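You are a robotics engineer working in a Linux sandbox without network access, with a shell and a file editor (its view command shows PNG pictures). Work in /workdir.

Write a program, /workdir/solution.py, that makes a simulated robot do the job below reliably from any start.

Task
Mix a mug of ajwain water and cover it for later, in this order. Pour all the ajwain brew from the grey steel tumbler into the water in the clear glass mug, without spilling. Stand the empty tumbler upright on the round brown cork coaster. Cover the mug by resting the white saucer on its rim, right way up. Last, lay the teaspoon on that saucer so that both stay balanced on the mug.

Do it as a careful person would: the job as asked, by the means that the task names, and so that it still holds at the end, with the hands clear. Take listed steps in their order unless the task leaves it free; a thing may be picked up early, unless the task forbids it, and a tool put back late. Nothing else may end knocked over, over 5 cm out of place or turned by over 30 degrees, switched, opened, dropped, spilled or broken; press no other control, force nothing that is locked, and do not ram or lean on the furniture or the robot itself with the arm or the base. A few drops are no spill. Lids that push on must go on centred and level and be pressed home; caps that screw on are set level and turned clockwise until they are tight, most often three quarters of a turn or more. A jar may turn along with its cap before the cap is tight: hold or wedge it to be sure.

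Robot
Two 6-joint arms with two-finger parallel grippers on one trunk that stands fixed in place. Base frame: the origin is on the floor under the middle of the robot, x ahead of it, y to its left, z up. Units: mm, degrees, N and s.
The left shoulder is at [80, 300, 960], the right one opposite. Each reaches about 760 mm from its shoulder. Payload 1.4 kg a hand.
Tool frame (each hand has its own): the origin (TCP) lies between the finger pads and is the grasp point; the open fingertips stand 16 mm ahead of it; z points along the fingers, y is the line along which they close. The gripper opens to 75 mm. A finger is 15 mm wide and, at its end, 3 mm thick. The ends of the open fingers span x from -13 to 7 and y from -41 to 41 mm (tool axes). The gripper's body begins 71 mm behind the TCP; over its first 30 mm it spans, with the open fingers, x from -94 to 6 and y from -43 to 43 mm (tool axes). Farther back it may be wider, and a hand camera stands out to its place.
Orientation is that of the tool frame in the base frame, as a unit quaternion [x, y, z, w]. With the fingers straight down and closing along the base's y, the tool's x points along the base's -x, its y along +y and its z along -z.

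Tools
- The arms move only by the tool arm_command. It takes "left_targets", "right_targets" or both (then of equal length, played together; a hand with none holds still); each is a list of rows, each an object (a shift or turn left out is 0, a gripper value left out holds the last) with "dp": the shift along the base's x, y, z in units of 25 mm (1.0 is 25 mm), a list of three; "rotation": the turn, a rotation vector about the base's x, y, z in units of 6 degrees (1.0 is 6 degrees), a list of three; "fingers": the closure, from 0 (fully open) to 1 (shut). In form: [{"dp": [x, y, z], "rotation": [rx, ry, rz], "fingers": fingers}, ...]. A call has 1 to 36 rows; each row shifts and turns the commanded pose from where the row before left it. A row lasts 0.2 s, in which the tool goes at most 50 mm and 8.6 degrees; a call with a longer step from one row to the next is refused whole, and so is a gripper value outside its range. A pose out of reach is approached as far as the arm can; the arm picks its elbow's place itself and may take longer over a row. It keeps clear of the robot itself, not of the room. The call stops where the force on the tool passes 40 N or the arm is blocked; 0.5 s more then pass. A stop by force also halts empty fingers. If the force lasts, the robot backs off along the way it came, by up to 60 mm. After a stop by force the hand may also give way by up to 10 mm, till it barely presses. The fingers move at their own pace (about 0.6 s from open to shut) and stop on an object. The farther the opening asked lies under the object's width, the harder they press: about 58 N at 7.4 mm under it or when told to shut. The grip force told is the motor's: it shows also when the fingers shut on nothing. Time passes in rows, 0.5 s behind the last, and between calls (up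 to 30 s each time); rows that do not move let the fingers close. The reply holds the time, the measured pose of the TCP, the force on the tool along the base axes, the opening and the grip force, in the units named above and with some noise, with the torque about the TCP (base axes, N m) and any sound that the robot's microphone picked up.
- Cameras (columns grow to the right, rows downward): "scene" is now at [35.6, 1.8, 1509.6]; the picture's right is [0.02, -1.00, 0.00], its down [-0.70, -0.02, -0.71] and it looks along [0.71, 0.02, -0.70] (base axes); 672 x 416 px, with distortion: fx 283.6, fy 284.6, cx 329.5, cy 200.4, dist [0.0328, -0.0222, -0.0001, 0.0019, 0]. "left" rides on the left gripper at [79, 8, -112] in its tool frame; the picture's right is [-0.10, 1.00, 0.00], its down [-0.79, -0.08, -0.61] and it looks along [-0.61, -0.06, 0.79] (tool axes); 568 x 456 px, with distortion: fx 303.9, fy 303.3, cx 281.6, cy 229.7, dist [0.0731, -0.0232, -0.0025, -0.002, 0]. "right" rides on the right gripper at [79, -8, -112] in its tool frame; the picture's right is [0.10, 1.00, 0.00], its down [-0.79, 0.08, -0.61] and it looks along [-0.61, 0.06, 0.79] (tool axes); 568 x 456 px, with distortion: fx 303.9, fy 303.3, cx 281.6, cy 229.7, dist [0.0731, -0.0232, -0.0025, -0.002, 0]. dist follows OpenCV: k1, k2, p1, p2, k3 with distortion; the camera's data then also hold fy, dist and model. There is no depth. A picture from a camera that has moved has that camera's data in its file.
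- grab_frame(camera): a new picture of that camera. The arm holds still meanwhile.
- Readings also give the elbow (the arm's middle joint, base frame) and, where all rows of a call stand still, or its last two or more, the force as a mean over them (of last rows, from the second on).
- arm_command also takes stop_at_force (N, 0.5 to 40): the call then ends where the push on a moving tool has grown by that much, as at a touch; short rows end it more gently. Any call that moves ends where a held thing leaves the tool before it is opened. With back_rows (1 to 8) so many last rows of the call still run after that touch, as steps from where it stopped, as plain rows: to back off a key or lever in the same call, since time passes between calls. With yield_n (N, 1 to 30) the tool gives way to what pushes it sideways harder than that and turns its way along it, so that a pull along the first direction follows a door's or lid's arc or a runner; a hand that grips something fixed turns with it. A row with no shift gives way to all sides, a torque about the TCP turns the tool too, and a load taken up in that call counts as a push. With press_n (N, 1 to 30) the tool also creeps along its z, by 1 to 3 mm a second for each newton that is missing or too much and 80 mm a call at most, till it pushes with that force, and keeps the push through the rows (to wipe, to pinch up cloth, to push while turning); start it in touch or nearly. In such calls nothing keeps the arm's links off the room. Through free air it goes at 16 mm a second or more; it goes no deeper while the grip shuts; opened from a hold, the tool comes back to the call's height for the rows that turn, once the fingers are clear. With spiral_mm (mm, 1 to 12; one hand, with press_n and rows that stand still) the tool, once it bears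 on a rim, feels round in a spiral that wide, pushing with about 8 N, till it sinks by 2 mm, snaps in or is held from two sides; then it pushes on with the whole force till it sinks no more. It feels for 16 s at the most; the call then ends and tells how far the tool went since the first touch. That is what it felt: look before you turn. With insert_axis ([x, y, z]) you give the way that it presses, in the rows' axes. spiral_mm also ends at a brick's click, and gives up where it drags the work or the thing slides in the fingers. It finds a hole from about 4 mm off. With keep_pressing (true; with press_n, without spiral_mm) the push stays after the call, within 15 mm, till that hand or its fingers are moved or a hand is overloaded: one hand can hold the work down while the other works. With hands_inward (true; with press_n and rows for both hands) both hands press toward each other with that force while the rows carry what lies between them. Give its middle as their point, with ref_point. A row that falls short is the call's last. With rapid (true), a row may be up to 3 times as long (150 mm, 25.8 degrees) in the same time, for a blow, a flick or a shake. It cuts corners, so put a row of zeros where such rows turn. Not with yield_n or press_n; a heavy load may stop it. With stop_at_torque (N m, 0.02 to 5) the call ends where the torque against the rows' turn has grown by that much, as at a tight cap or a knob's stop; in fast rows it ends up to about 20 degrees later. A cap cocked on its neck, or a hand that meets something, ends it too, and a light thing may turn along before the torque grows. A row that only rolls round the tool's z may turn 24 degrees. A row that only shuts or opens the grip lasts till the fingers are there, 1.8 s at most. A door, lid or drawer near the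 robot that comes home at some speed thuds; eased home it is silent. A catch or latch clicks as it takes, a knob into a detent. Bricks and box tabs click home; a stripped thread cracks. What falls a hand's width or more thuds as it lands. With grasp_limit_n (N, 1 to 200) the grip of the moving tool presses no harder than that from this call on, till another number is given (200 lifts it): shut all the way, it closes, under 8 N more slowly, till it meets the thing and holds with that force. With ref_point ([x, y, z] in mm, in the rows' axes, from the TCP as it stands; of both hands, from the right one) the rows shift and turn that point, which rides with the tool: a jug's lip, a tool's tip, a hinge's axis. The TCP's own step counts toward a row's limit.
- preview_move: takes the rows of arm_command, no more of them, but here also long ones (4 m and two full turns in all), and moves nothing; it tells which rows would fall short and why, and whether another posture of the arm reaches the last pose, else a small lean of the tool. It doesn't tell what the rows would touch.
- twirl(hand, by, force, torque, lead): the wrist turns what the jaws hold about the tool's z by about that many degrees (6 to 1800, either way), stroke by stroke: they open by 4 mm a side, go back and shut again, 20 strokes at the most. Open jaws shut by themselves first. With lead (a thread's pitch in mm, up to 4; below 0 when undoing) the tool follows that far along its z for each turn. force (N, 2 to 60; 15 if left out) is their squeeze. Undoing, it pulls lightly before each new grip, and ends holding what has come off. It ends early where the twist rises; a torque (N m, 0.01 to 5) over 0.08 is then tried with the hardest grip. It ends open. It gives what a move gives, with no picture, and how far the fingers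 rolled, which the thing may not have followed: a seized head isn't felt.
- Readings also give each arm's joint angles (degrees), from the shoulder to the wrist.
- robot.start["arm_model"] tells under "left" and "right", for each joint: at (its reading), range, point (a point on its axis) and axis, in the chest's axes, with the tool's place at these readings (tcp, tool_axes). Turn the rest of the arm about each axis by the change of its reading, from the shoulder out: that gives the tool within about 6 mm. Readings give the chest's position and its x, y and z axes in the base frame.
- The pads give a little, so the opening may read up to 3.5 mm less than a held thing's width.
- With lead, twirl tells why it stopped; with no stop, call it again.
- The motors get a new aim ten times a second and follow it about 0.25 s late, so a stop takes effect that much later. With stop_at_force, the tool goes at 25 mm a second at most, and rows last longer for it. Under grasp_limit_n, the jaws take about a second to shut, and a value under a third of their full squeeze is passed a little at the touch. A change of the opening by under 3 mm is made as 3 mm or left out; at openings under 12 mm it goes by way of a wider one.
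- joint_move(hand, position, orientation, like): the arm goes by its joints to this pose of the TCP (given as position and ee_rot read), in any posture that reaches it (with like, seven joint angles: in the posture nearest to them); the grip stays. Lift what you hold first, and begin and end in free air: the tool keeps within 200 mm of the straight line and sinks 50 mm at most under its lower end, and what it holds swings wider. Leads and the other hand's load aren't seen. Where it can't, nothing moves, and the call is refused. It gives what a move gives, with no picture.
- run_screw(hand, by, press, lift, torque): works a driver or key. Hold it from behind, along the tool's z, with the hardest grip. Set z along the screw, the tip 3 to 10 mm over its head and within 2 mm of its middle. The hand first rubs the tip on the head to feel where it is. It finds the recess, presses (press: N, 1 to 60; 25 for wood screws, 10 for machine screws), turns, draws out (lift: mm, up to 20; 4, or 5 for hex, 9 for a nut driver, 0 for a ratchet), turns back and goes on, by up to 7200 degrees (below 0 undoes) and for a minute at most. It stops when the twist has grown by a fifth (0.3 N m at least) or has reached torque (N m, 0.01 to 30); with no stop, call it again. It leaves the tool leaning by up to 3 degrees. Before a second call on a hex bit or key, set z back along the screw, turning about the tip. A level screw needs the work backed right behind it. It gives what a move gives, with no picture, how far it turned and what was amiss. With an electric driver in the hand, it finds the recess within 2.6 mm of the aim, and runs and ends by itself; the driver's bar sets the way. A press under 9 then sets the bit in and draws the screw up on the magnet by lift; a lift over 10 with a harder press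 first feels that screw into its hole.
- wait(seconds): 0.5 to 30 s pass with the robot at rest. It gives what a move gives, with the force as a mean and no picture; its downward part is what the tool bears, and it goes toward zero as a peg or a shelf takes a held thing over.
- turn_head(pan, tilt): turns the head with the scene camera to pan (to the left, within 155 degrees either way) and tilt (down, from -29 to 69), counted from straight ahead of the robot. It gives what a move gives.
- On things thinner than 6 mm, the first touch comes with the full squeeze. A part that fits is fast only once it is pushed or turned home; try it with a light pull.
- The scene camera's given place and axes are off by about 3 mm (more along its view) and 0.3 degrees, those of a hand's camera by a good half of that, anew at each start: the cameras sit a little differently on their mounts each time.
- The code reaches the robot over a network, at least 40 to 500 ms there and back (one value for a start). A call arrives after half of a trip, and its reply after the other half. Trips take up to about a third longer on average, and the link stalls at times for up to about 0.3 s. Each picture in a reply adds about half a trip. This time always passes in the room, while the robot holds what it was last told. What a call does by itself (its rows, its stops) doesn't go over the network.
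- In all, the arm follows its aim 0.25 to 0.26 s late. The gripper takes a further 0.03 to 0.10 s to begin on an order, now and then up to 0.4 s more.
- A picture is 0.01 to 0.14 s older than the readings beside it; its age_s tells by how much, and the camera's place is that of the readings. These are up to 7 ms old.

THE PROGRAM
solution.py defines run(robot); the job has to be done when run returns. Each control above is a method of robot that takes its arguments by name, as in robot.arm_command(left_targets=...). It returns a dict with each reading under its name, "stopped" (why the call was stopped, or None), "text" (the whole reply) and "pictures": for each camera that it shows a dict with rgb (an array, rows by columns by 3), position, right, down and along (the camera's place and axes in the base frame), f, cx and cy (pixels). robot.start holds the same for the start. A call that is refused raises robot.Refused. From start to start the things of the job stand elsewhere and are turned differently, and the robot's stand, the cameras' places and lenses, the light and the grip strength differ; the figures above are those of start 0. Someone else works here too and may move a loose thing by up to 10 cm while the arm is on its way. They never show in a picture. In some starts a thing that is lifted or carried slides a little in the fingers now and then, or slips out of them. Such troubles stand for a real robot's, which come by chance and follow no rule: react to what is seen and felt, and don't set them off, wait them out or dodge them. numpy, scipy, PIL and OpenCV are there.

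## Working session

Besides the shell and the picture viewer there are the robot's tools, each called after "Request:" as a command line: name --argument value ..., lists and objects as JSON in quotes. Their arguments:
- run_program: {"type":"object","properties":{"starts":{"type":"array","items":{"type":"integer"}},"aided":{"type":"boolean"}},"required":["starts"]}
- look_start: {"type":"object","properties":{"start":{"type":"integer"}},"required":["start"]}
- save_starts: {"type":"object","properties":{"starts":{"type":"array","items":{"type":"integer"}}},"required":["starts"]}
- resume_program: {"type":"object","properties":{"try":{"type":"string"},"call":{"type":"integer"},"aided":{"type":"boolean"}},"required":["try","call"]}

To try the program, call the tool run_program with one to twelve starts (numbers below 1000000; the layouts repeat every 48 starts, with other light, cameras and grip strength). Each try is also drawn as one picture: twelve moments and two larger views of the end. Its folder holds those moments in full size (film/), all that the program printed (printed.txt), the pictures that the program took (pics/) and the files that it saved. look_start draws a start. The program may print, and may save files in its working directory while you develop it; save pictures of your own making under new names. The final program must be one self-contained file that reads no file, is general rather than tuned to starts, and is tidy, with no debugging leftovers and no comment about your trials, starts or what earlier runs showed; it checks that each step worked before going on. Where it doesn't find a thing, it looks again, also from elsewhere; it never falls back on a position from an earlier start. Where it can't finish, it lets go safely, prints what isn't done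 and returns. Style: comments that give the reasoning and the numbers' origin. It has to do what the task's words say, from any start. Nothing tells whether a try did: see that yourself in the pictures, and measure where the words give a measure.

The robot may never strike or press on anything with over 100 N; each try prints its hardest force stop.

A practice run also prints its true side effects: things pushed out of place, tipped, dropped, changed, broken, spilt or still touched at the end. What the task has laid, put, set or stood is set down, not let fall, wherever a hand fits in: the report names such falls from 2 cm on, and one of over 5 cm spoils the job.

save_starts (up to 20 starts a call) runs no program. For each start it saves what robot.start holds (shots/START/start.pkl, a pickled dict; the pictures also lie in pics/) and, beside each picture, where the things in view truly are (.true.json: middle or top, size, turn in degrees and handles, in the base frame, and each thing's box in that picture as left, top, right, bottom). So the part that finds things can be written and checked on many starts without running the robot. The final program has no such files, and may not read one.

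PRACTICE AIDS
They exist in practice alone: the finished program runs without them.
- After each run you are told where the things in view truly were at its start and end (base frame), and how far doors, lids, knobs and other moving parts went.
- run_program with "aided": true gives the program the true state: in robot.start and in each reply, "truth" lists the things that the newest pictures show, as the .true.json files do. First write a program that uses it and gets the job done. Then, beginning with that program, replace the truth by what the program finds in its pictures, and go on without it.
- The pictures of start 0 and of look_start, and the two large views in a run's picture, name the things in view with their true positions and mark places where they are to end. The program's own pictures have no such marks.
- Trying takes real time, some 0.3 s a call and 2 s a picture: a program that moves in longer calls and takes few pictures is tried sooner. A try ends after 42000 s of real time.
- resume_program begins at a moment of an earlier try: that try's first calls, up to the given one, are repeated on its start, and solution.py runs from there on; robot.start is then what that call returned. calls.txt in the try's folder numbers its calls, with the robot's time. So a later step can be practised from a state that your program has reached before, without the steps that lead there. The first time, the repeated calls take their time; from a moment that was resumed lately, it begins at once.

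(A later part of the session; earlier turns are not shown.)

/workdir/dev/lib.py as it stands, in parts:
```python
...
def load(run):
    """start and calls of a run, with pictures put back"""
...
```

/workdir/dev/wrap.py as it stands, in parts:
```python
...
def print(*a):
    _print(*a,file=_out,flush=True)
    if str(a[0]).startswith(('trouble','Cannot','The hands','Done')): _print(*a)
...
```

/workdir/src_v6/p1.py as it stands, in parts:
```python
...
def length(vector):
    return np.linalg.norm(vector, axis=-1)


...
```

Request:
run_program --starts '[5,6,7,9,10,11,18,32,37,45]' --aided true

```text
start 5: the program ran to its end; ended at 802 s after 375 calls; force stops 0; side effects: teaspoon on the floor; picture: runs/022_start5/film.png
truly, at the start (base frame, mm): steel tumbler middle [515.0, 276.0, 957.0], turned -23.0 degrees; glass mug middle [539.0, 17.0, 955.0], turned -169.0 degrees; coaster middle [689.0, 156.0, 913.0], turned -38.0 degrees; saucer middle [644.0, -175.0, 920.0], turned 154.0 degrees; rim of the glass mug top [554.0, 20.0, 1000.0], turned -1.0 degrees; teaspoon middle [387.0, -122.0, 918.0], turned -179.0 degrees; narrow unit drawer middle [574.0, -610.0, 781.0], slid to 0.0 (shut 0.0, open 475.0)
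truly, at the end (base frame, mm): steel tumbler middle [694.0, 156.0, 963.0], turned -29.0 degrees; glass mug middle [539.0, 17.0, 955.0], turned -170.0 degrees; coaster middle [689.0, 156.0, 913.0], turned -38.0 degrees; saucer middle [557.0, 22.0, 1008.0], turned 179.0 degrees; rim of the glass mug top [554.0, 20.0, 1000.0], turned -2.0 degrees; kitchen scale tare button middle [628.0, 509.0, 929.0], slid to -0.0 (shut 0.0, open 2.0)
truly, parts that move: narrow unit drawer slides from 0 (shut) to 475 (open) mm: 0 at the start, 0 to 0 on the way, 0 at the end; kitchen scale tare button slides from 0 (shut) to 2 (open) mm: -0 at the start, -0 to -0 on the way, -0 at the end; grinder dial turns from 0 (shut) to 144 (open) degrees: 0 at the start, 0 to 0 on the way, 0 at the end; kettle switch turns from 0 (shut) to 14 (open) degrees: 0 at the start, 0 to 0 on the way, 0 at the end; kettle lid turns from 0 (shut) to 82 (open) degrees: -0 at the start, -0 to -0 on the way, -0 at the end; top drawer slides from 0 (shut) to 475 (open) mm: 0 at the start, 0 to 0 on the way, 0 at the end; induction plate heat dial turns from 210 (shut) to 0 (open) degrees: 210 at the start, 210 to 210 on the way, 210 at the end
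trouble: the saucer slipped out of the fingers
trouble: the saucer slipped out of the fingers
trouble: the saucer slipped out of the fingers
trouble: cannot find the teaspoon
trouble: cannot find the teaspoon
trouble: cannot find the teaspoon
trouble: cannot find the teaspoon
Cannot go on: cannot find the teaspoon. Not done: lay the teaspoon on the saucer; stand the tumbler on the coaster; cover the mug with the saucer

start 6: the program ran to its end; ended at 492 s after 207 calls; force stops 0; side effects: none; picture: runs/022_start6/film.png
truly, at the start (base frame, mm): steel tumbler middle [616.0, -77.0, 957.0], turned 101.0 degrees; glass mug middle [680.0, -205.0, 955.0], turned -107.0 degrees; coaster middle [754.0, -43.0, 913.0], turned -179.0 degrees; saucer middle [684.0, -387.0, 920.0], turned 16.0 degrees; rim of the glass mug top [685.0, -191.0, 1000.0], turned 61.0 degrees; teaspoon middle [427.0, -268.0, 918.0], turned -105.0 degrees; top drawer middle [622.0, 440.0, 779.0], slid to 0.0 (shut 0.0, open 475.0); kitchen scale tare button middle [678.0, 259.0, 929.0], slid to -0.0 (shut 0.0, open 2.0); right counter cupboard door middle [424.0, -459.0, 511.0], turned to 0.0 degrees (shut 0.0, open 108.0); second drawer middle [622.0, 440.0, 635.0], slid to 0.0 (shut 0.0, open 475.0)
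truly, at the end (base frame, mm): steel tumbler middle [744.0, -48.0, 963.0], turned 125.0 degrees; glass mug middle [681.0, -205.0, 955.0], turned -108.0 degrees; coaster middle [754.0, -43.0, 913.0], turned -179.0 degrees; saucer middle [685.0, -187.0, 1008.0], turned 42.0 degrees; rim of the glass mug top [685.0, -191.0, 1000.0], turned 60.0 degrees; teaspoon middle [688.0, -186.0, 1023.0], turned -168.0 degrees
truly, parts that move: top drawer slides from 0 (shut) to 475 (open) mm: 0 at the start, 0 to 0 on the way, 0 at the end; kitchen scale tare button slides from 0 (shut) to 2 (open) mm: -0 at the start, -0 to -0 on the way, -0 at the end; right counter cupboard door turns from 0 (shut) to 108 (open) degrees: 0 at the start, 0 to 0 on the way, 0 at the end; second drawer slides from 0 (shut) to 475 (open) mm: 0 at the start, 0 to 0 on the way, 0 at the end; grinder dial turns from 0 (shut) to 144 (open) degrees: 0 at the start, 0 to 0 on the way, 0 at the end; kettle switch turns from 0 (shut) to 14 (open) degrees: 0 at the start, 0 to 0 on the way, 0 at the end; kettle lid turns from 0 (shut) to 82 (open) degrees: -0 at the start, -0 to -0 on the way, -0 at the end
Done.

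start 7: the program ran to its end; ended at 298 s after 162 calls; force stops 0; side effects: none; picture: runs/022_start7/film.png
truly, at the start (base frame, mm): steel tumbler middle [486.0, -29.0, 957.0], turned -5.0 degrees; glass mug middle [669.0, -124.0, 955.0], turned 155.0 degrees; coaster middle [670.0, 22.0, 913.0], turned 107.0 degrees; saucer middle [702.0, -365.0, 920.0], turned 71.0 degrees; rim of the glass mug top [683.0, -130.0, 1000.0], turned -37.0 degrees; teaspoon middle [506.0, -356.0, 918.0], turned 46.0 degrees; kitchen scale tare button middle [628.0, 309.0, 929.0], slid to -0.0 (shut 0.0, open 2.0); top drawer middle [572.0, 490.0, 779.0], slid to 0.0 (shut 0.0, open 475.0); kitchen scale middle [710.0, 370.0, 919.0], turned -86.0 degrees
truly, at the end (base frame, mm): steel tumbler middle [677.0, 24.0, 963.0], turned -17.0 degrees; glass mug middle [669.0, -124.0, 955.0], turned 155.0 degrees; coaster middle [670.0, 22.0, 913.0], turned 107.0 degrees; saucer middle [682.0, -129.0, 1008.0], turned 72.0 degrees; rim of the glass mug top [683.0, -130.0, 1000.0], turned -37.0 degrees; teaspoon middle [667.0, -134.0, 1021.0], turned 15.0 degrees
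truly, parts that move: kitchen scale tare button slides from 0 (shut) to 2 (open) mm: -0 at the start, -0 to -0 on the way, -0 at the end; top drawer slides from 0 (shut) to 475 (open) mm: 0 at the start, 0 to 0 on the way, 0 at the end; grinder dial turns from 0 (shut) to 144 (open) degrees: 0 at the start, 0 to 0 on the way, 0 at the end; kettle switch turns from 0 (shut) to 14 (open) degrees: 0 at the start, 0 to 0 on the way, 0 at the end; kettle lid turns from 0 (shut) to 82 (open) degrees: -0 at the start, -0 to -0 on the way, -0 at the end; right counter cupboard door turns from 0 (shut) to 108 (open) degrees: 0 at the start, 0 to 0 on the way, 0 at the end
Done.

start 9: the program ran to its end; ended at 369 s after 182 calls; force stops 0; side effects: none; picture: runs/022_start9/film.png
truly, at the start (base frame, mm): steel tumbler middle [488.0, 124.0, 957.0], turned 9.0 degrees; glass mug middle [615.0, -48.0, 955.0], turned 100.0 degrees; coaster middle [717.0, 264.0, 913.0], turned -173.0 degrees; saucer middle [704.0, -244.0, 920.0], turned -28.0 degrees; rim of the glass mug top [618.0, -63.0, 1000.0], turned -92.0 degrees; teaspoon middle [502.0, -109.0, 918.0], turned 69.0 degrees; right counter cupboard door middle [424.0, -259.0, 511.0], turned to 0.0 degrees (shut 0.0, open 108.0); kitchen scale tare button middle [678.0, 459.0, 929.0], slid to -0.0 (shut 0.0, open 2.0); left counter cupboard door middle [424.0, 139.0, 511.0], turned to 0.0 degrees (shut 0.0, open 108.0)
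truly, at the end (base frame, mm): steel tumbler middle [723.0, 267.0, 963.0], turned 31.0 degrees; glass mug middle [615.0, -48.0, 955.0], turned 100.0 degrees; coaster middle [717.0, 264.0, 913.0], turned -173.0 degrees; saucer middle [619.0, -63.0, 1008.0], turned -28.0 degrees; rim of the glass mug top [618.0, -63.0, 1000.0], turned -92.0 degrees; teaspoon middle [612.0, -63.0, 1022.0], turned 23.0 degrees
truly, parts that move: right counter cupboard door turns from 0 (shut) to 108 (open) degrees: 0 at the start, 0 to 0 on the way, 0 at the end; kitchen scale tare button slides from 0 (shut) to 2 (open) mm: -0 at the start, -0 to -0 on the way, -0 at the end; left counter cupboard door turns from 0 (shut) to 108 (open) degrees: 0 at the start, 0 to 0 on the way, 0 at the end; grinder dial turns from 0 (shut) to 144 (open) degrees: 0 at the start, 0 to 0 on the way, 0 at the end; kettle switch turns from 0 (shut) to 14 (open) degrees: 0 at the start, 0 to 0 on the way, 0 at the end; kettle lid turns from 0 (shut) to 82 (open) degrees: -0 at the start, -0 to -0 on the way, -0 at the end; top drawer slides from 0 (shut) to 475 (open) mm: 0 at the start, 0 to 0 on the way, 0 at the end; narrow unit drawer slides from 0 (shut) to 475 (open) mm: 0 at the start, 0 to 0 on the way, 0 at the end
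Done.

start 10: the program ran to its end; ended at 313 s after 174 calls; force stops 0; side effects: none; picture: runs/022_start10/film.png
truly, at the start (base frame, mm): steel tumbler middle [526.0, 229.0, 957.0], turned 97.0 degrees; glass mug middle [563.0, -86.0, 955.0], turned 116.0 degrees; coaster middle [551.0, 88.0, 913.0], turned 31.0 degrees; saucer middle [547.0, -300.0, 920.0], turned -4.0 degrees; rim of the glass mug top [570.0, -99.0, 1000.0], turned -76.0 degrees; teaspoon middle [417.0, -65.0, 918.0], turned -96.0 degrees; kitchen scale tare button middle [628.0, 409.0, 929.0], slid to -0.0 (shut 0.0, open 2.0)
truly, at the end (base frame, mm): steel tumbler middle [554.0, 88.0, 963.0], turned 81.0 degrees; glass mug middle [563.0, -86.0, 955.0], turned 116.0 degrees; coaster middle [551.0, 88.0, 913.0], turned 31.0 degrees; saucer middle [570.0, -99.0, 1008.0], turned 17.0 degrees; rim of the glass mug top [570.0, -99.0, 1000.0], turned -76.0 degrees; teaspoon middle [581.0, -94.0, 1021.0], turned -160.0 degrees; kitchen scale tare button middle [628.0, 409.0, 929.0], slid to -0.0 (shut 0.0, open 2.0)
truly, parts that move: kitchen scale tare button slides from 0 (shut) to 2 (open) mm: -0 at the start, -0 to -0 on the way, -0 at the end; grinder dial turns from 0 (shut) to 144 (open) degrees: 0 at the start, 0 to 0 on the way, 0 at the end; kettle switch turns from 0 (shut) to 14 (open) degrees: 0 at the start, 0 to 0 on the way, 0 at the end; top drawer slides from 0 (shut) to 475 (open) mm: 0 at the start, 0 to 0 on the way, 0 at the end; kettle lid turns from 0 (shut) to 82 (open) degrees: -0 at the start, -0 to -0 on the way, -0 at the end; right counter cupboard door turns from 0 (shut) to 108 (open) degrees: 0 at the start, 0 to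 0 on the way, 0 at the end; narrow unit drawer slides from 0 (shut) to 475 (open) mm: 0 at the start, 0 to 0 on the way, 0 at the end; left counter cupboard door turns from 0 (shut) to 108 (open) degrees: 0 at the start, 0 to 0 on the way, 0 at the end
Done.

start 11: the program ran to its end; ended at 241 s after 105 calls; force stops 0; side effects: none; picture: runs/022_start11/film.png
truly, at the start (base frame, mm): steel tumbler middle [628.0, 278.0, 957.0], turned -34.0 degrees; glass mug middle [612.0, 4.0, 955.0], turned 7.0 degrees; coaster middle [732.0, 142.0, 913.0], turned -121.0 degrees; saucer middle [590.0, -201.0, 920.0], turned 105.0 degrees; rim of the glass mug top [597.0, 2.0, 1000.0], turned 175.0 degrees; teaspoon middle [479.0, 53.0, 918.0], turned -49.0 degrees; right counter cupboard door middle [424.0, -259.0, 511.0], turned to 0.0 degrees (shut 0.0, open 108.0); kitchen scale tare button middle [678.0, 459.0, 929.0], slid to -0.0 (shut 0.0, open 2.0); left counter cupboard door middle [424.0, 139.0, 511.0], turned to 0.0 degrees (shut 0.0, open 108.0)
truly, at the end (base frame, mm): steel tumbler middle [737.0, 145.0, 963.0], turned -55.0 degrees; glass mug middle [612.0, 4.0, 955.0], turned 7.0 degrees; coaster middle [732.0, 142.0, 913.0], turned -121.0 degrees; saucer middle [590.0, -201.0, 920.0], turned 105.0 degrees; rim of the glass mug top [597.0, 2.0, 1000.0], turned 175.0 degrees; teaspoon middle [479.0, 53.0, 918.0], turned -49.0 degrees; kitchen scale tare button middle [678.0, 459.0, 929.0], slid to -0.0 (shut 0.0, open 2.0)
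truly, parts that move: right counter cupboard door turns from 0 (shut) to 108 (open) degrees: 0 at the start, 0 to 0 on the way, 0 at the end; kitchen scale tare button slides from 0 (shut) to 2 (open) mm: -0 at the start, -0 to -0 on the way, -0 at the end; left counter cupboard door turns from 0 (shut) to 108 (open) degrees: 0 at the start, 0 to 0 on the way, 0 at the end; grinder dial turns from 0 (shut) to 144 (open) degrees: 0 at the start, 0 to 0 on the way, 0 at the end; kettle switch turns from 0 (shut) to 14 (open) degrees: 0 at the start, 0 to 0 on the way, 0 at the end; kettle lid turns from 0 (shut) to 82 (open) degrees: -0 at the start, -0 to -0 on the way, -0 at the end; top drawer slides from 0 (shut) to 475 (open) mm: 0 at the start, 0 to 0 on the way, 0 at the end
trouble: row 6 steps farther than a row can; nothing moved
Cannot go on: row 1 steps farther than a row can; nothing moved. Not done: stand the tumbler on the coaster; cover the mug with the saucer; lay the teaspoon on the saucer

start 18: the program ran to its end; ended at 334 s after 169 calls; force stops 0; side effects: none; picture: runs/022_start18/film.png
truly, at the start (base frame, mm): steel tumbler middle [485.0, 174.0, 957.0], turned -50.0 degrees; glass mug middle [648.0, -30.0, 955.0], turned 168.0 degrees; coaster middle [642.0, 198.0, 913.0], turned -28.0 degrees; saucer middle [642.0, -253.0, 920.0], turned -142.0 degrees; rim of the glass mug top [663.0, -33.0, 1000.0], turned -24.0 degrees; teaspoon middle [426.0, -253.0, 918.0], turned 131.0 degrees; kitchen scale tare button middle [628.0, 409.0, 929.0], slid to -0.0 (shut 0.0, open 2.0)
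truly, at the end (base frame, mm): steel tumbler middle [645.0, 199.0, 963.0], turned -45.0 degrees; glass mug middle [649.0, -30.0, 955.0], turned 168.0 degrees; coaster middle [642.0, 198.0, 913.0], turned -28.0 degrees; saucer middle [664.0, -32.0, 1008.0], turned -99.0 degrees; rim of the glass mug top [663.0, -33.0, 1000.0], turned -24.0 degrees; teaspoon middle [657.0, -33.0, 1023.0], turned -155.0 degrees; kitchen scale tare button middle [628.0, 409.0, 929.0], slid to -0.0 (shut 0.0, open 2.0)
truly, parts that move: kitchen scale tare button slides from 0 (shut) to 2 (open) mm: -0 at the start, -0 to -0 on the way, -0 at the end; grinder dial turns from 0 (shut) to 144 (open) degrees: 0 at the start, 0 to 0 on the way, 0 at the end; kettle switch turns from 0 (shut) to 14 (open) degrees: 0 at the start, 0 to 0 on the way, 0 at the end; top drawer slides from 0 (shut) to 475 (open) mm: 0 at the start, 0 to 0 on the way, 0 at the end; kettle lid turns from 0 (shut) to 82 (open) degrees: -0 at the start, -0 to -0 on the way, -0 at the end; right counter cupboard door turns from 0 (shut) to 108 (open) degrees: 0 at the start, 0 to 0 on the way, 0 at the end
Done.

start 32: the program ran to its end; ended at 371 s after 170 calls; force stops 0; side effects: none; picture: runs/022_start32/film.png
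truly, at the start (base frame, mm): steel tumbler middle [464.0, 48.0, 957.0], turned -141.0 degrees; glass mug middle [667.0, -35.0, 955.0], turned -115.0 degrees; coaster middle [708.0, 126.0, 913.0], turned -146.0 degrees; saucer middle [685.0, -287.0, 920.0], turned -159.0 degrees; rim of the glass mug top [673.0, -21.0, 1000.0], turned 53.0 degrees; teaspoon middle [482.0, -216.0, 918.0], turned 108.0 degrees; kitchen scale tare button middle [678.0, 409.0, 929.0], slid to -0.0 (shut 0.0, open 2.0); right counter cupboard door middle [424.0, -309.0, 511.0], turned to 0.0 degrees (shut 0.0, open 108.0); top drawer middle [622.0, 590.0, 779.0], slid to 0.0 (shut 0.0, open 475.0); left counter cupboard door middle [424.0, 89.0, 511.0], turned to 0.0 degrees (shut 0.0, open 108.0)
truly, at the end (base frame, mm): steel tumbler middle [711.0, 129.0, 963.0], turned -126.0 degrees; glass mug middle [667.0, -35.0, 955.0], turned -116.0 degrees; coaster middle [708.0, 126.0, 913.0], turned -146.0 degrees; saucer middle [674.0, -21.0, 1008.0], turned -156.0 degrees; rim of the glass mug top [673.0, -21.0, 1000.0], turned 52.0 degrees; teaspoon middle [675.0, -22.0, 1022.0], turned -156.0 degrees
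truly, parts that move: kitchen scale tare button slides from 0 (shut) to 2 (open) mm: -0 at the start, -0 to -0 on the way, -0 at the end; right counter cupboard door turns from 0 (shut) to 108 (open) degrees: 0 at the start, 0 to 0 on the way, 0 at the end; top drawer slides from 0 (shut) to 475 (open) mm: 0 at the start, 0 to 0 on the way, 0 at the end; left counter cupboard door turns from 0 (shut) to 108 (open) degrees: 0 at the start, 0 to 0 on the way, 0 at the end; grinder dial turns from 0 (shut) to 144 (open) degrees: 0 at the start, 0 to 0 on the way, 0 at the end; kettle switch turns from 0 (shut) to 14 (open) degrees: 0 at the start, 0 to 0 on the way, 0 at the end; kettle lid turns from 0 (shut) to 82 (open) degrees: -0 at the start, -0 to -0 on the way, -0 at the end; second drawer slides from 0 (shut) to 475 (open) mm: 0 at the start, 0 to 0 on the way, 0 at the end
Done.

start 37: the program ran to its end; ended at 444 s after 212 calls; force stops 0; side effects: none; picture: runs/022_start37/film.png
truly, at the start (base frame, mm): steel tumbler middle [405.0, 159.0, 957.0], turned 79.0 degrees; glass mug middle [601.0, -29.0, 955.0], turned 78.0 degrees; coaster middle [731.0, 37.0, 913.0], turned -100.0 degrees; saucer middle [653.0, -218.0, 920.0], turned 153.0 degrees; rim of the glass mug top [598.0, -44.0, 1000.0], turned -114.0 degrees; teaspoon middle [413.0, -61.0, 918.0], turned 153.0 degrees; kitchen scale tare button middle [628.0, 409.0, 929.0], slid to -0.0 (shut 0.0, open 2.0)
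truly, at the end (base frame, mm): steel tumbler middle [724.0, 38.0, 963.0], turned 27.0 degrees; glass mug middle [601.0, -29.0, 955.0], turned 78.0 degrees; coaster middle [731.0, 37.0, 913.0], turned -100.0 degrees; saucer middle [598.0, -44.0, 1008.0], turned 174.0 degrees; rim of the glass mug top [598.0, -44.0, 1000.0], turned -114.0 degrees; teaspoon middle [597.0, -43.0, 1023.0], turned -154.0 degrees; kitchen scale tare button middle [628.0, 409.0, 929.0], slid to -0.0 (shut 0.0, open 2.0)
truly, parts that move: kitchen scale tare button slides from 0 (shut) to 2 (open) mm: -0 at the start, -0 to -0 on the way, -0 at the end; grinder dial turns from 0 (shut) to 144 (open) degrees: 0 at the start, 0 to 0 on the way, 0 at the end; top drawer slides from 0 (shut) to 475 (open) mm: 0 at the start, 0 to 0 on the way, 0 at the end; kettle switch turns from 0 (shut) to 14 (open) degrees: 0 at the start, 0 to 0 on the way, 0 at the end; kettle lid turns from 0 (shut) to 82 (open) degrees: -0 at the start, -0 to -0 on the way, -0 at the end; left counter cupboard door turns from 0 (shut) to 108 (open) degrees: 0 at the start, 0 to 0 on the way, 0 at the end; second drawer slides from 0 (shut) to 475 (open) mm: 0 at the start, 0 to 0 on the way, 0 at the end; narrow unit drawer slides from 0 (shut) to 475 (open) mm: 0 at the start, 0 to 0 on the way, 0 at the end
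Done.

start 45: the program ran to its end; ended at 386 s after 179 calls; force stops 0; side effects: none; picture: runs/022_start45/film.png
truly, at the start (base frame, mm): steel tumbler middle [506.0, 202.0, 957.0], turned 17.0 degrees; glass mug middle [574.0, 66.0, 955.0], turned -172.0 degrees; coaster middle [774.0, 170.0, 913.0], turned -56.0 degrees; saucer middle [721.0, -110.0, 920.0], turned -149.0 degrees; rim of the glass mug top [589.0, 68.0, 1000.0], turned -4.0 degrees; teaspoon middle [463.0, -69.0, 918.0], turned 156.0 degrees; left counter cupboard door middle [424.0, 239.0, 511.0], turned to 0.0 degrees (shut 0.0, open 108.0); right counter cupboard door middle [424.0, -159.0, 511.0], turned to 0.0 degrees (shut 0.0, open 108.0); narrow unit drawer middle [624.0, -560.0, 781.0], slid to 0.0 (shut 0.0, open 475.0)
truly, at the end (base frame, mm): steel tumbler middle [769.0, 169.0, 963.0], turned 18.0 degrees; glass mug middle [574.0, 66.0, 955.0], turned -172.0 degrees; coaster middle [774.0, 170.0, 913.0], turned -56.0 degrees; saucer middle [589.0, 68.0, 1008.0], turned -132.0 degrees; rim of the glass mug top [589.0, 68.0, 1000.0], turned -4.0 degrees; teaspoon middle [594.0, 66.0, 1022.0], turned 154.0 degrees
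truly, parts that move: left counter cupboard door turns from 0 (shut) to 108 (open) degrees: 0 at the start, 0 to 0 on the way, 0 at the end; right counter cupboard door turns from 0 (shut) to 108 (open) degrees: 0 at the start, 0 to 0 on the way, 0 at the end; narrow unit drawer slides from 0 (shut) to 475 (open) mm: 0 at the start, 0 to 0 on the way, 0 at the end; kitchen scale tare button slides from 0 (shut) to 2 (open) mm: -0 at the start, -0 to -0 on the way, -0 at the end; grinder dial turns from 0 (shut) to 144 (open) degrees: 0 at the start, 0 to 0 on the way, 0 at the end; kettle switch turns from 0 (shut) to 14 (open) degrees: 0 at the start, 0 to 0 on the way, 0 at the end; kettle lid turns from 0 (shut) to 82 (open) degrees: -0 at the start, -0 to -0 on the way, -0 at the end; induction plate heat dial turns from 210 (shut) to 0 (open) degrees: 210 at the start, 210 to 210 on the way, 210 at the end
Done.
```

```bash
cd /workdir; sed -n '/PICK saucer/,$p' runs/022_start5/dev.txt | cut -c1-200 | head -110
```

```text
PICK saucer right 0
     #89 scene sau+ coa+ tum+ mug+ tea+
     #90 right sau+ mug+0.74
     #93 scene sau+ coa+ tum+ mug+ tea+
     #94 right sau+
 210 #96 line    r err [ 2.2 -0.3  1.7  0.1 -0.2  0.1] w 21.9 | est [ 635.7 -181.5  920.2] 0 | true [ 644 -175  920] tilt 0 yaw 154.0
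 212 #98 settle  r err [-0.1  0.1 -0.8  0.  -0.3 -0.1] w 21.6 | est [ 635.7 -181.5  920.2] 0 | true [ 644 -175  920] tilt 0 yaw 154.0
 213 #100 jaws0   r  w 1.5 | est [ 635.7 -181.5  920.2] 0 | true [ 646 -175  922] tilt 3 yaw 153.0
 216 #102 line    r err [-0.8 -0.5 -5.8 -0.1  1.5 -0.1] w 1.5 | est [ 637.  -181.   947.7] 0 | true [ 644 -175  940] tilt 6 yaw 153.0
     #103 grip  sau w1.5 [ 0.  0. -1.  6.  2.  1.]  lean 7
fetch saucer 1.1438771744478857 0 False
   [104] arm_command stopped=stopped in row 16 (right hand): the held thing left the tool; the commanded pose is now the measured one 
trouble: the saucer slipped out of the fingers
 225 #107 line    r err [-1.   0.1 -1.   0.   0.1  0.2] w 30.0 | est [527.6 -64.4 920. ] 0 | true [ 495 -110  920] tilt 0 yaw 157.0
     #109 scene sau- find-sau=[-39.9 -51.9] coa+ tum+ mug+ tea- find-tea? MOVED saucer [-149.   65.    0.]
fetch saucer 3.0794742968959175 0.5746502487889175 False
PICK saucer left 0
     #113 scene sau+ tum+
     #114 left  sau+ coa+ tum+ mug+
     #117 scene sau+ coa+ tum+ mug+
     #118 left  sau+
 260 #122 line    l err [ 2.  -1.5  0.3 -0.5 -0.4 -0.1] w 21.9 | est [ 487.  -116.2  920.2] 0 | true [ 495 -110  920] tilt 0 yaw 157.0
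 262 #125 settle  l err [-0.4 -0.6  0.6 -0.   0.  -0.1] w 21.9 | est [ 487.  -116.2  920.2] 0 | true [ 495 -110  920] tilt 0 yaw 157.0
 264 #127 jaws0   l  w 1.8 | est [ 487.  -116.2  920.2] 0 | true [ 497 -111  921] tilt 2 yaw 158.0
 266 #129 line    l err [-1.3  1.9 -9.6  1.4  1.3  0.1] w 1.8 | est [ 484.9 -115.7  942.9] 1 | true [ 494 -108  936] tilt 6 yaw 158.0
     #130 grip  sau w1.8 [ 0.  0. -0.  5.  0. -0.]  lean 6
fetch saucer 1.0046306616051652 0 False
   [131] arm_command stopped=stopped in row 9 (left hand): the held thing left the tool; the commanded pose is now the measured one 
trouble: the saucer slipped out of the fingers
 275 #134 line    l err [-0.6  1.7 -2.6  0.2  0.2  0.2] w 30.0 | est [ 489.5 -117.4  920. ] 0 | true [ 483 -104  920] tilt 0 yaw 168.0
     #137 scene sau+ coa+ tum+ mug+ MOVED saucer [-12.   6.   0.]
fetch saucer 1.8321531469630346 0.5697079536543342 False
PICK saucer left 0
     #141 scene sau+ tum+
     #142 left  sau+ coa+ tum+0.73 mug+
     #145 scene sau+ coa+ tum+ mug+
     #146 left  sau+
 309 #148 line    l err [ 0.5 -0.1  1.5  0.  -0.2  0. ] w 21.9 | est [ 477.  -110.3  920. ] 0 | true [ 483 -104  920] tilt 0 yaw 168.0
 309 #149 settle  l err [ 0.5 -0.1  1.5  0.  -0.2  0. ] w 21.9 | est [ 477.  -110.3  920. ] 0 | true [ 483 -104  920] tilt 0 yaw 168.0
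 311 #151 jaws0   l  w 1.5 | est [ 477.  -110.3  920. ] 0 | true [ 484 -105  921] tilt 3 yaw 167.0
 313 #153 line    l err [ 0.1  1.2 -2.4  0.2  0.1 -0. ] w 1.5 | est [ 479.2 -111.1  952.5] 1 | true [ 484 -104  946] tilt 4 yaw 167.0
     #154 grip  sau w1.5 [ 0.  0. -1.  5.  1.  0.]  lean 4
fetch saucer 0.96388997738337 0 False
   [155] arm_command stopped=stopped in row 9 (left hand): the held thing left the tool; the commanded pose is now the measured one 
trouble: the saucer slipped out of the fingers
 322 #158 line    l err [-1.3  0.7 -2.7  0.3  0.1 -0.2] w 30.0 | est [ 484.  -112.5  920. ] 0 | true [473 -89 920] tilt 0 yaw 163.0
     #161 scene sau+ coa+ tum+ mug+ MOVED saucer [-10.  15.   0.]
fetch saucer 1.592592794789573 0.5544310785234131 False
PICK saucer left 1
     #165 scene coa+ tum+  find-sau?
     #166 left  sau+
     #169 scene sau+ coa+ tum+ mug+
     #170 left  sau+ mug+
 356 #172 line    l err [ 1.3 -0.5  0.9 -0.3 -0.1 -0.2] w 21.9 | est [468.8 -96.4 920.2] 0 | true [473 -89 920] tilt 0 yaw 163.0
 356 #173 settle  l err [ 1.3 -0.5  0.9 -0.3 -0.1 -0.2] w 21.9 | est [468.8 -96.4 920.2] 0 | true [473 -89 920] tilt 0 yaw 163.0
 358 #175 jaws0   l  w 1.5 | est [468.8 -96.4 920.2] 0 | true [475 -90 922] tilt 4 yaw 163.0
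 360 #177 line    l err [-0.1  0.2 -1.5  0.2  0.5  0.2] w 1.5 | est [472.1 -98.3 953.6] 1 | true [474 -89 947] tilt 6 yaw 164.0
     #178 grip  sau w1.5 [ 0. -1. -1. -6.  1. -1.]  lean 6
fetch saucer 0.7656982933779745 0 False
     #180 grip  sau w1.5 [ 1. -0.  0. -0.  1.  0.]  lean 1
     #181 scene sau+ tum+ mug+ tea- find-tea?
     #182 left  sau+ coa+ tum- mug+ d[ 0.5 -1.5 -1.3 -6.1  2.  -0.9]
 369 #184 line    l err [-0.6 -0.2  0.8 -0.1  0.  -0.3] w 1.5 | est [ 541.9   16.8 1034.7] 0 | true [ 546   28 1034] tilt 0 yaw 178.0
SET saucer [551.3  12.3 998.9] lean 0 pitch 22
 371 #186 line    l err [-0.1  0.6 -3.7  0.4  0.6  0.2] w 1.5 | est [ 551.3   13.2 1012.4] 1 | true [ 556   25 1012] tilt 1 yaw 179.0
 372 #188 settle  l err [ 0.6 -0.2 -0.1 -0.2 -0.2 -0. ] w 1.5 | est [ 551.9   12.1 1017.2] 0 | true [ 556   23 1016] tilt 0 yaw 179.0
 374 #190 line    l err [ 0.9 -0.7  2.1 -0.4 -0.8  0.1] w 1.5 | est [ 552.4   11.6 1010.1] 1 | true [ 557   23 1010] tilt 1 yaw 179.0
 377 #193 jaws22  l  w 22.5 | est [ 552.5   11.6 1008.9] 0 | true [ 557   22 1008] tilt 3 yaw 179.0
 380 #195 line    l err [-1.   2.5 -1.6 -0.2  0.5 -0.1] w 22.5 | est [ 552.5   11.6 1008.9] 0 | true [ 557   22 1008] tilt 3 yaw 179.0
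     #197 scene sau+ coa+ tum+ mug+ tea- find-tea?
     #198 scene sau+ coa+ tum+ mug+ tea- find-tea?
     #200 scene sau+ coa+ tum+ mug+ tea- find-tea?
     #202 scene sau+ coa+ tum+ mug+ tea- find-tea?
     #204 scene sau+ coa+ tum+ mug+ tea- find-tea?
     #206 scene sau+ coa+ tum+ mug+ tea- find-tea?
     #209 left  sau+ coa+ mug+  find-tea?
     #211 left  sau+ coa+ mug+  find-tea? MOVED teaspoon [-141. -525. -910.]
     #213 left  coa+ tum-  find-tea?
     #215 left  sau+ coa+ tum- mug+  find-tea?
     #217 left  sau+ mug+ tea- find-tea?
     #219 left  coa+  find-tea?
     #222 right sau+ mug+ tea- find-tea?
     #224 right mug+ tea- find-tea?
     #226 right  find-tea?
     #228 right sau+ mug+  find-tea?
     #230 right sau+ mug+  find-tea?
     #232 right  find-tea?
trouble: cannot find the teaspoon
     #234 scene sau+ coa+ tum+ mug+ tea- find-tea?
     #236 scene sau+ coa+ tum+ mug+ tea- find-tea?
     #238 scene sau+ coa+ tum+ mug+ tea- find-tea?
     #240 scene sau+ coa+ tum+ mug+ tea- find-tea?
     #242 scene sau+ coa+ tum+ mug+ tea- find-tea?
     #245 left  sau+ coa+ mug+  find-tea?
     #247 left  sau+ coa+ mug+  find-tea?
     #249 left  coa+ tum-  find-tea?
     #251 left  sau+ coa+ tum- mug+  find-tea?
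     #253 left  sau+ mug+ tea- find-tea?
     #255 left  coa+  find-tea?
     #258 right sau+ mug+ tea- find-tea?
     #260 right mug+ tea- find-tea?
     #262 right  find-tea?
     #264 right sau+ mug+  find-tea?
     #266 right sau+ mug+  find-tea?
     #268 right  find-tea?
trouble: cannot find the teaspoon
     #270 scene sau+ coa+ tum+ mug+ tea- find-tea?
     #272 scene sau+ coa+ tum+ mug+ tea- find-tea?
     #274 scene sau+ coa+ tum+ mug+ tea- find-tea?
     #276 scene sau+ coa+ tum+ mug+ tea- find-tea?
```

```bash
cd /workdir; tail -30 runs/022_start11/dev.txt | cut -c1-200
```

```text
fetch tumbler 16.78044207378765 0 False
     #55 grip  tum w66.4 [-0. -0. -2.  0. -0. -0.] d8 h31 p29 lean 1
     #56 scene sau+ coa+ mug- find-mug?
     #57 left  sau+ coa+ tum+ mug- find-mug? d[-0.7 -2.4 -2.2  1.3 -0.9 -1. ]
     #59 right coa+ tum- mug+0.67
 150 #62 line    l err [ 0.2 -1.3  0.9 -0.3  0.1 -0.1] w 66.4 | est [ 424.4  -60.  1000.3] 0 | true [438 -58 998] tilt 2 yaw -57.0
water 0.00 -0.10
     #65 grip  tum w66.4 [ 1. -0.  2.  0. -0. -0.] d8 h33 p29 lean 45
     #67 grip  tum w66.4 [ 0.  0.  1.  0.  0. -0.] d7 h33 p29 lean 60
     #69 grip  tum w66.4 [ 0. -0.  1. -0.  0.  1.] d6 h34 p28 lean 82
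     #71 grip  tum w66.4 [ 0. -0.  0.  0. -0.  0.] d6 h34 p29 lean 106
     #77 grip  tum w66.2 [ 0.  0.  0. -0.  0. -0.] d6 h35 p29 lean 0
water 0.02 -0.31
fetch tumbler 1.680373923931147 0 False
     #81 grip  tum w66.2 [-2. -0. -1.  0.  1. -0.] d6 h33 p27 lean 1
     #82 scene sau+ mug+ tea+  find-coa?
     #83 left  coa+ tum+ d[-0.  -3.   1.2  1.5  0.7 -1. ]
 212 #85 line    l err [-1.3  0.4 -6.9  0.2  0.7 -0.1] w 66.2 | est [665.7 154.2 983.6] 1 | true [680 155 982] tilt 1 yaw -51.0
SET tumbler [719.4 141.2 916. ] lean 0 pitch 27
 216 #87 line    l err [-0.2  0.4  3.6 -0.1 -0.4 -0. ] w 66.2 | est [719.2 141.6 974.2] 0 | true [733 142 973] tilt 0 yaw -51.0
 217 #89 settle  l err [ 0.2 -0.4  2.5 -0.  -0.3 -0.1] w 66.2 | est [719.6 140.8 973.1] 0 | true [733 142 972] tilt 0 yaw -51.0
 219 #91 line    l err [ 3.5 -1.5  0.8 -0.2 -1.2  0. ] w 62.2 | est [722.8 139.8 961.5] 1 | true [738 143 964] tilt 4 yaw -53.0
 222 #94 jaws75  l  w 75.0 | est [723.8 139.6 962.5] 0 | true [737 145 963] tilt 0 yaw -55.0
 226 #96 line    l err [-1.1  0.9 -7.8 -0.5 -2.4 -0.2] w 75.0 | est [723.8 139.6 962.5] 0 | true [737 145 963] tilt 0 yaw -55.0
REFUSED arm_command row 6 steps farther than a row can; nothing moved
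trouble: row 6 steps farther than a row can; nothing moved
 227 #99 jaws75  l  w 75.0 | est [723.8 139.6 962.5] 0 | true [737 145 963] tilt 0 yaw -55.0
 231 #101 line    l err [ -8.2 -24.4 -24.9   0.9   0.5  -0.4] w 75.0 | est [723.8 139.6 962.5] 0 | true [737 145 963] tilt 0 yaw -55.0
REFUSED arm_command row 1 steps farther than a row can; nothing moved
Cannot go on: row 1 steps farther than a row can; nothing moved. Not done: stand the tumbler on the coaster; cover the mug with the saucer; lay the teaspoon on the saucer
```

```bash
cd /workdir/dev; cat lib.py | head -40; cat > c29.py <<'E'
from lib import *
run,a,b=sys.argv[1],int(sys.argv[2]),int(sys.argv[3])
s,log=pickle.load(open('/workdir/runs/'+run+'/log.pkl','rb'))
for i in range(a-1,b):
    k,kw,r=log[i]
    h='left' if 'left_targets' in kw or kw.get('hand')=='left' else 'right'
    if k=='grab_frame': continue
    rows=kw.get(h+'_targets',[])
    print(i+1,k,h,{a:b for a,b in kw.items() if 'targets' not in a and a!='like'},len(rows), r if not isinstance(r,dict) else (r['clock'],r[h+'_position'],r[h+'_grip_width'],r[h+'_grip_force'],r[h+'_joint angles']))
    if len(sys.argv)>4 and rows: print('    ',[(round(25*length(np.array(x.get('dp',[0]*3)))),round(6*length(np.array(x.get('rotation',[0]*3))),1)) for x in rows])
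E
python c29.py 022_start11 94 103 v; python c29.py 022_start5 99 104 v;  python c29.py 022_start5 126 131 v; python c29.py 022_start5 150 155 v; python c29.py 022_start5 174 179 v; python c29.py 021_start3 102 107 v
```

```text
import sys,pickle,time,json,glob,os
src=''.join(open(f'/workdir/src/p{i}.py').read() for i in (1,2,3,4) if os.path.exists(f'/workdir/src/p{i}.py'))
open('/tmp/sol.py','w').write(src)
exec(compile(src,'/tmp/sol.py','exec'))
np.set_printoptions(precision=2,suppress=True,linewidth=200)
TN={'saucer':'saucer','coaster':'coaster','tumbler':'steel tumbler','mug':'rim of the glass mug','teaspoon':'teaspoon'}
def truth(lst):
    T={t['name']:t for t in lst}; o={}
    for n,k in TN.items():
        if k in T:
            c=T[k].get('centre') or T[k]['top']; z=T[k]['foot_top_z'][0] if 'foot_top_z' in T[k] else c[2]-90
            o[n]=shift(c[0],c[1],z)@turn('z',T[k]['yaw'] if n=='teaspoon' else 0)
    return o
def shot(s):
    return pickle.load(open(f'/workdir/shots/{s}/start.pkl','rb')), truth(json.load(open(f'/workdir/shots/{s}/pics/000_scene.true.json'))['things'])
def draw(w,pic,names=None,z=1):
    im=np.clip(255*(pic.rgb[...,::-1]/255)**.7,0,255).astype(np.uint8); im[pic.free<.5]//=2; im[...,0][pic.free<.5]+=30
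    im=cv2.resize(im,None,fx=z,fy=z,interpolation=cv2.INTER_CUBIC)
    for n in names or w.anchor:
        if n=='teaspoon': pts=np.vstack([spoon_handle(0),spoon_bowl(24,16)]); px=pic.pixels(carry(inverse(w.eye(pic))@w.pose(n),pts))
        else: pts,px,_,_=w.project(pic,n,looks(n,place(inverse(w.pose(n))@w.eye(pic))),w.state)
        v=w.visible(pic,n,carry(w.pose(n),pts))
        for p,k in zip(px,v):
            if abs(p).max()<2000: cv2.circle(im,tuple(int(round((a+.5)*z-.5)) for a in p),1,(0,255,0) if k else (0,0,255),-1)
    return im
def mosaic(ims,n,out='/workdir/dev/t.png'):
    h=max(i.shape[0] for i in ims);w=max(i.shape[1] for i in ims)
    ims=[cv2.copyMakeBorder(i,0,h-i.shape[0],0,w-i.shape[1],0) for i in ims]
    while len(ims)%n: ims.append(np.zeros_like(ims[0]))
    cv2.imwrite(out,np.vstack([np.hstack(ims[i:i+n]) for i in range(0,len(ims),n)]))
def load(run):
    """start and calls of a run, with pictures put back"""
    if not os.path.isdir(run): run=glob.glob('/workdir/runs/'+run+'*')[0]
    s,log=pickle.load(open(run+'/log.pkl','rb')); files=sorted(f for f in glob.glob(run+'/pics/*.png') if not os.path.basename(f).startswith('000'))
    for k,kw,r in log:
        if k=='grab_frame':
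            f=files.pop(0); assert f.endswith(kw['camera']+'.png'),f
            r['pictures'][kw['camera']]['rgb']=cv2.imread(f)[...,::-1]; r['file']=os.path.basename(f)[:-4]
    return s,log
def frames(run,names=('saucer','coaster','tumbler','mug')):
95 arm_command left {} 15 (226.3, [680.1, 152.6, 1008.1], 75.0, 0.0, [14.2, 36.2, 0.0, 78.1, -5.6, 93.0, -0.1])
     [(3, np.float64(0.1)), (17, np.float64(1.6)), (4, np.float64(0.5)), (6, np.float64(0.6)), (7, np.float64(0.5)), (7, np.float64(0.4)), (7, np.float64(0.3)), (7, np.float64(0.0)), (7, np.float64(0.0)), (6, np.float64(0.1)), (5, np.float64(0.1)), (4, np.float64(0.1)), (2, np.float64(0.1)), (1, np.float64(0.0)), (0, np.float64(0.0))]
97 arm_command left {} 20 ('refused', 'row 6 steps farther than a row can; nothing moved')
     [(9, np.float64(0.5)), (22, np.float64(1.1)), (13, np.float64(3.5)), (13, np.float64(1.0)), (17, np.float64(0.2)), (42, np.float64(9.0)), (23, np.float64(3.1)), (24, np.float64(3.0)), (25, np.float64(3.2)), (26, np.float64(3.3)), (25, np.float64(3.3)), (24, np.float64(3.2)), (23, np.float64(3.0)), (20, np.float64(2.7)), (17, np.float64(2.3)), (14, np.float64(1.9)), (10, np.float64(1.4)), (6, np.float64(0.9)), (2, np.float64(0.3)), (0, np.float64(0.0))]
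98 arm_command left {} 2 (227.8, [680.0, 152.6, 1008.0], 75.0, 0.1, [14.2, 36.2, 0.0, 78.1, -5.6, 93.0, -0.1])
     [(0, np.float64(0.0)), (0, np.float64(0.0))]
100 arm_command left {} 15 (231.5, [622.2, 138.1, 1018.8], 75.0, 0.1, [17.8, 24.4, 0.0, 93.3, -8.2, 96.2, 0.5])
     [(1, np.float64(0.0)), (2, np.float64(0.0)), (4, np.float64(0.0)), (5, np.float64(0.0)), (6, np.float64(0.0)), (6, np.float64(0.0)), (7, np.float64(0.0)), (7, np.float64(0.0)), (6, np.float64(0.0)), (6, np.float64(0.0)), (5, np.float64(0.0)), (3, np.float64(0.0)), (2, np.float64(0.0)), (1, np.float64(0.0)), (0, np.float64(0.0))]
102 arm_command left {} 19 (236.2, [406.0, 192.6, 1039.3], 75.0, 0.1, [25.9, -12.0, 0.0, 113.5, 33.2, 118.1, 37.8])
     [(2, np.float64(0.3)), (5, np.float64(0.8)), (9, np.float64(1.3)), (12, np.float64(1.8)), (15, np.float64(2.2)), (17, np.float64(2.6)), (18, np.float64(2.9)), (20, np.float64(3.1)), (20, np.float64(3.2)), (20, np.float64(3.3)), (19, np.float64(3.2)), (18, np.float64(3.0)), (16, np.float64(2.8)), (14, np.float64(2.4)), (11, np.float64(2.0)), (8, np.float64(1.5)), (5, np.float64(0.9)), (2, np.float64(0.3)), (0, np.float64(0.0))]
103 arm_command left {} 19 ('refused', 'row 1 steps farther than a row can; nothing moved')
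     [(174, np.float64(13.1)), (6, np.float64(1.0)), (9, np.float64(1.7)), (13, np.float64(2.3)), (16, np.float64(2.9)), (18, np.float64(3.4)), (20, np.float64(3.8)), (21, np.float64(4.1)), (22, np.float64(4.3)), (21, np.float64(4.4)), (20, np.float64(4.1)), (19, np.float64(3.8)), (17, np.float64(3.5)), (14, np.float64(3.0)), (12, np.float64(2.5)), (9, np.float64(1.9)), (5, np.float64(1.1)), (2, np.float64(0.4)), (0, np.float64(0.0))]
99 arm_command right {'grasp_limit_n': 50} 2 (213.6, [575.1, -190.8, 943.6], 1.5, 58.4, [5.8, 21.5, 0.0, 123.0, -30.1, 85.6, 90.3])
     [(0, np.float64(0.0)), (0, np.float64(0.0))]
101 arm_command right {} 9 (216.1, [574.5, -191.3, 968.3], 1.5, 58.4, [5.7, 17.7, 0.0, 119.9, -21.9, 85.6, 90.3])
     [(30, np.float64(4.8)), (9, np.float64(0.7)), (6, np.float64(0.1)), (6, np.float64(0.0)), (6, np.float64(0.0)), (5, np.float64(0.0)), (3, np.float64(0.0)), (1, np.float64(0.0)), (0, np.float64(0.0))]
104 arm_command right {} 28 (220.9, [470.2, -93.3, 1093.0], 0.0, 21.2, [19.5, -7.6, 0.0, 124.5, -9.4, 85.1, 89.4])
     [(5, np.float64(0.7)), (7, np.float64(0.9)), (5, np.float64(0.0)), (7, np.float64(0.0)), (9, np.float64(0.0)), (11, np.float64(0.0)), (13, np.float64(0.1)), (14, np.float64(0.0)), (19, np.float64(2.2)), (17, np.float64(1.8)), (18, np.float64(1.9)), (19, np.float64(2.1)), (22, np.float64(2.4)), (19, np.float64(1.9)), (18, np.float64(1.8)), (18, np.float64(2.0)), (18, np.float64(1.9)), (17, np.float64(1.8)), (16, np.float64(1.7)), (25, np.float64(0.5)), (13, np.float64(0.1)), (11, np.float64(0.1)), (9, np.float64(0.1)), (7, np.float64(0.1)), (5, np.float64(0.0)), (3, np.float64(0.0)), (1, np.float64(0.0)), (0, np.float64(0.0))]
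126 arm_command left {'grasp_limit_n': 50} 2 (264.3, [446.0, -61.8, 941.9], 1.8, 57.8, [47.1, 21.1, 0.0, 122.7, -28.6, 87.6, -91.2])
     [(0, np.float64(0.0)), (0, np.float64(0.0))]
128 arm_command left {} 9 (266.8, [445.1, -60.0, 962.5], 1.8, 58.6, [47.1, 17.6, 0.0, 119.8, -20.4, 87.6, -91.2])
     [(26, np.float64(4.4)), (10, np.float64(0.8)), (6, np.float64(0.2)), (6, np.float64(0.0)), (6, np.float64(0.0)), (5, np.float64(0.0)), (3, np.float64(0.0)), (1, np.float64(0.0)), (0, np.float64(0.0))]
131 arm_command left {} 20 (270.2, [449.8, -61.0, 1072.5], 0.0, 42.2, [46.7, 8.7, 0.0, 108.4, -5.0, 87.2, -91.5])
     [(2, np.float64(0.1)), (4, np.float64(0.0)), (7, np.float64(0.0)), (10, np.float64(0.0)), (12, np.float64(0.0)), (14, np.float64(0.0)), (16, np.float64(0.0)), (17, np.float64(0.0)), (16, np.float64(1.9)), (20, np.float64(2.9)), (18, np.float64(2.8)), (17, np.float64(2.7)), (16, np.float64(2.5)), (14, np.float64(2.2)), (12, np.float64(1.9)), (10, np.float64(1.5)), (7, np.float64(1.1)), (4, np.float64(0.7)), (1, np.float64(0.2)), (0, np.float64(0.0))]
150 arm_command left {'grasp_limit_n': 50} 2 (311.2, [432.0, -59.8, 941.6], 1.5, 57.8, [50.5, 20.0, 0.0, 124.5, -29.4, 94.8, -87.3])
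     [(0, np.float64(0.0)), (0, np.float64(0.0))]
152 arm_command left {} 9 (313.7, [432.5, -58.5, 969.6], 1.5, 57.3, [50.3, 15.9, 0.0, 121.9, -22.6, 94.7, -87.4])
     [(29, np.float64(4.6)), (10, np.float64(0.8)), (5, np.float64(0.0)), (6, np.float64(0.0)), (6, np.float64(0.0)), (5, np.float64(0.0)), (3, np.float64(0.0)), (1, np.float64(0.0)), (0, np.float64(0.0))]
155 arm_command left {} 20 (317.7, [437.6, -59.8, 1078.4], 0.0, 41.7, [49.9, 7.0, 0.0, 110.3, -6.8, 94.4, -87.7])
     [(1, np.float64(0.0)), (4, np.float64(0.0)), (7, np.float64(0.0)), (10, np.float64(0.0)), (12, np.float64(0.0)), (14, np.float64(0.0)), (16, np.float64(0.0)), (17, np.float64(0.0)), (13, np.float64(1.1)), (22, np.float64(2.2)), (18, np.float64(2.1)), (17, np.float64(1.9)), (16, np.float64(1.7)), (14, np.float64(1.5)), (12, np.float64(1.3)), (10, np.float64(1.0)), (7, np.float64(0.7)), (4, np.float64(0.4)), (1, np.float64(0.1)), (0, np.float64(0.0))]
174 arm_command left {'grasp_limit_n': 50} 2 (358.2, [422.1, -43.2, 941.7], 1.5, 57.4, [35.8, 17.1, 0.0, 128.6, -30.2, 82.2, 86.2])
     [(0, np.float64(0.0)), (0, np.float64(0.0))]
176 arm_command left {} 9 (360.8, [422.3, -42.8, 970.4], 1.5, 57.9, [35.8, 12.8, 0.0, 125.7, -22.7, 82.3, 86.5])
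     [(27, np.float64(4.3)), (11, np.float64(0.9)), (5, np.float64(0.0)), (6, np.float64(0.0)), (6, np.float64(0.0)), (5, np.float64(0.0)), (3, np.float64(0.0)), (1, np.float64(0.0)), (0, np.float64(0.0))]
179 arm_command left {} 19 (366.6, [481.9, 62.9, 1046.7], 1.5, 57.8, [22.0, 1.5, 0.0, 123.2, -13.8, 83.7, 85.2])
     [(1, np.float64(0.4)), (5, np.float64(0.0)), (8, np.float64(0.0)), (11, np.float64(0.0)), (13, np.float64(0.0)), (15, np.float64(0.0)), (17, np.float64(0.0)), (18, np.float64(0.0)), (19, np.float64(2.3)), (18, np.float64(2.4)), (18, np.float64(2.3)), (17, np.float64(2.2)), (15, np.float64(2.0)), (13, np.float64(1.7)), (11, np.float64(1.4)), (8, np.float64(1.0)), (5, np.float64(0.6)), (2, np.float64(0.2)), (0, np.float64(0.0))]
102 arm_command left {'grasp_limit_n': 50} 2 (247.3, [540.7, -156.4, 946.9], 1.6, 50.2, [38.6, 46.7, 0.0, 79.2, -11.9, 85.6, 85.5])
     [(0, np.float64(0.0)), (0, np.float64(0.0))]
104 arm_command left {} 9 (250.3, [540.4, -154.8, 968.2], 1.6, 49.9, [38.6, 44.8, 0.0, 76.3, -5.9, 85.7, 85.3])
     [(33, np.float64(4.9)), (14, np.float64(1.0)), (9, np.float64(0.4)), (6, np.float64(0.0)), (6, np.float64(0.0)), (5, np.float64(0.0)), (3, np.float64(0.0)), (1, np.float64(0.0)), (0, np.float64(0.0))]
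107 arm_command left {} 30 (256.0, [526.8, -75.0, 1093.0], 0.0, 36.0, [33.4, 23.0, 0.0, 87.6, -1.6, 85.9, 85.0])
     [(3, np.float64(0.5)), (6, np.float64(1.0)), (4, np.float64(0.3)), (7, np.float64(0.0)), (9, np.float64(0.0)), (10, np.float64(0.0)), (12, np.float64(0.0)), (13, np.float64(0.0)), (15, np.float64(0.0)), (16, np.float64(0.0)), (14, np.float64(0.5)), (20, np.float64(2.8)), (19, np.float64(2.2)), (18, np.float64(2.0)), (19, np.float64(2.0)), (18, np.float64(2.0)), (18, np.float64(1.9)), (18, np.float64(1.9)), (17, np.float64(1.8)), (16, np.float64(1.7)), (15, np.float64(1.6)), (13, np.float64(1.4)), (10, np.float64(0.7)), (23, np.float64(1.3)), (12, np.float64(0.3)), (7, np.float64(0.0)), (5, np.float64(0.0)), (3, np.float64(0.0)), (1, np.float64(0.0)), (0, np.float64(0.0))]
```

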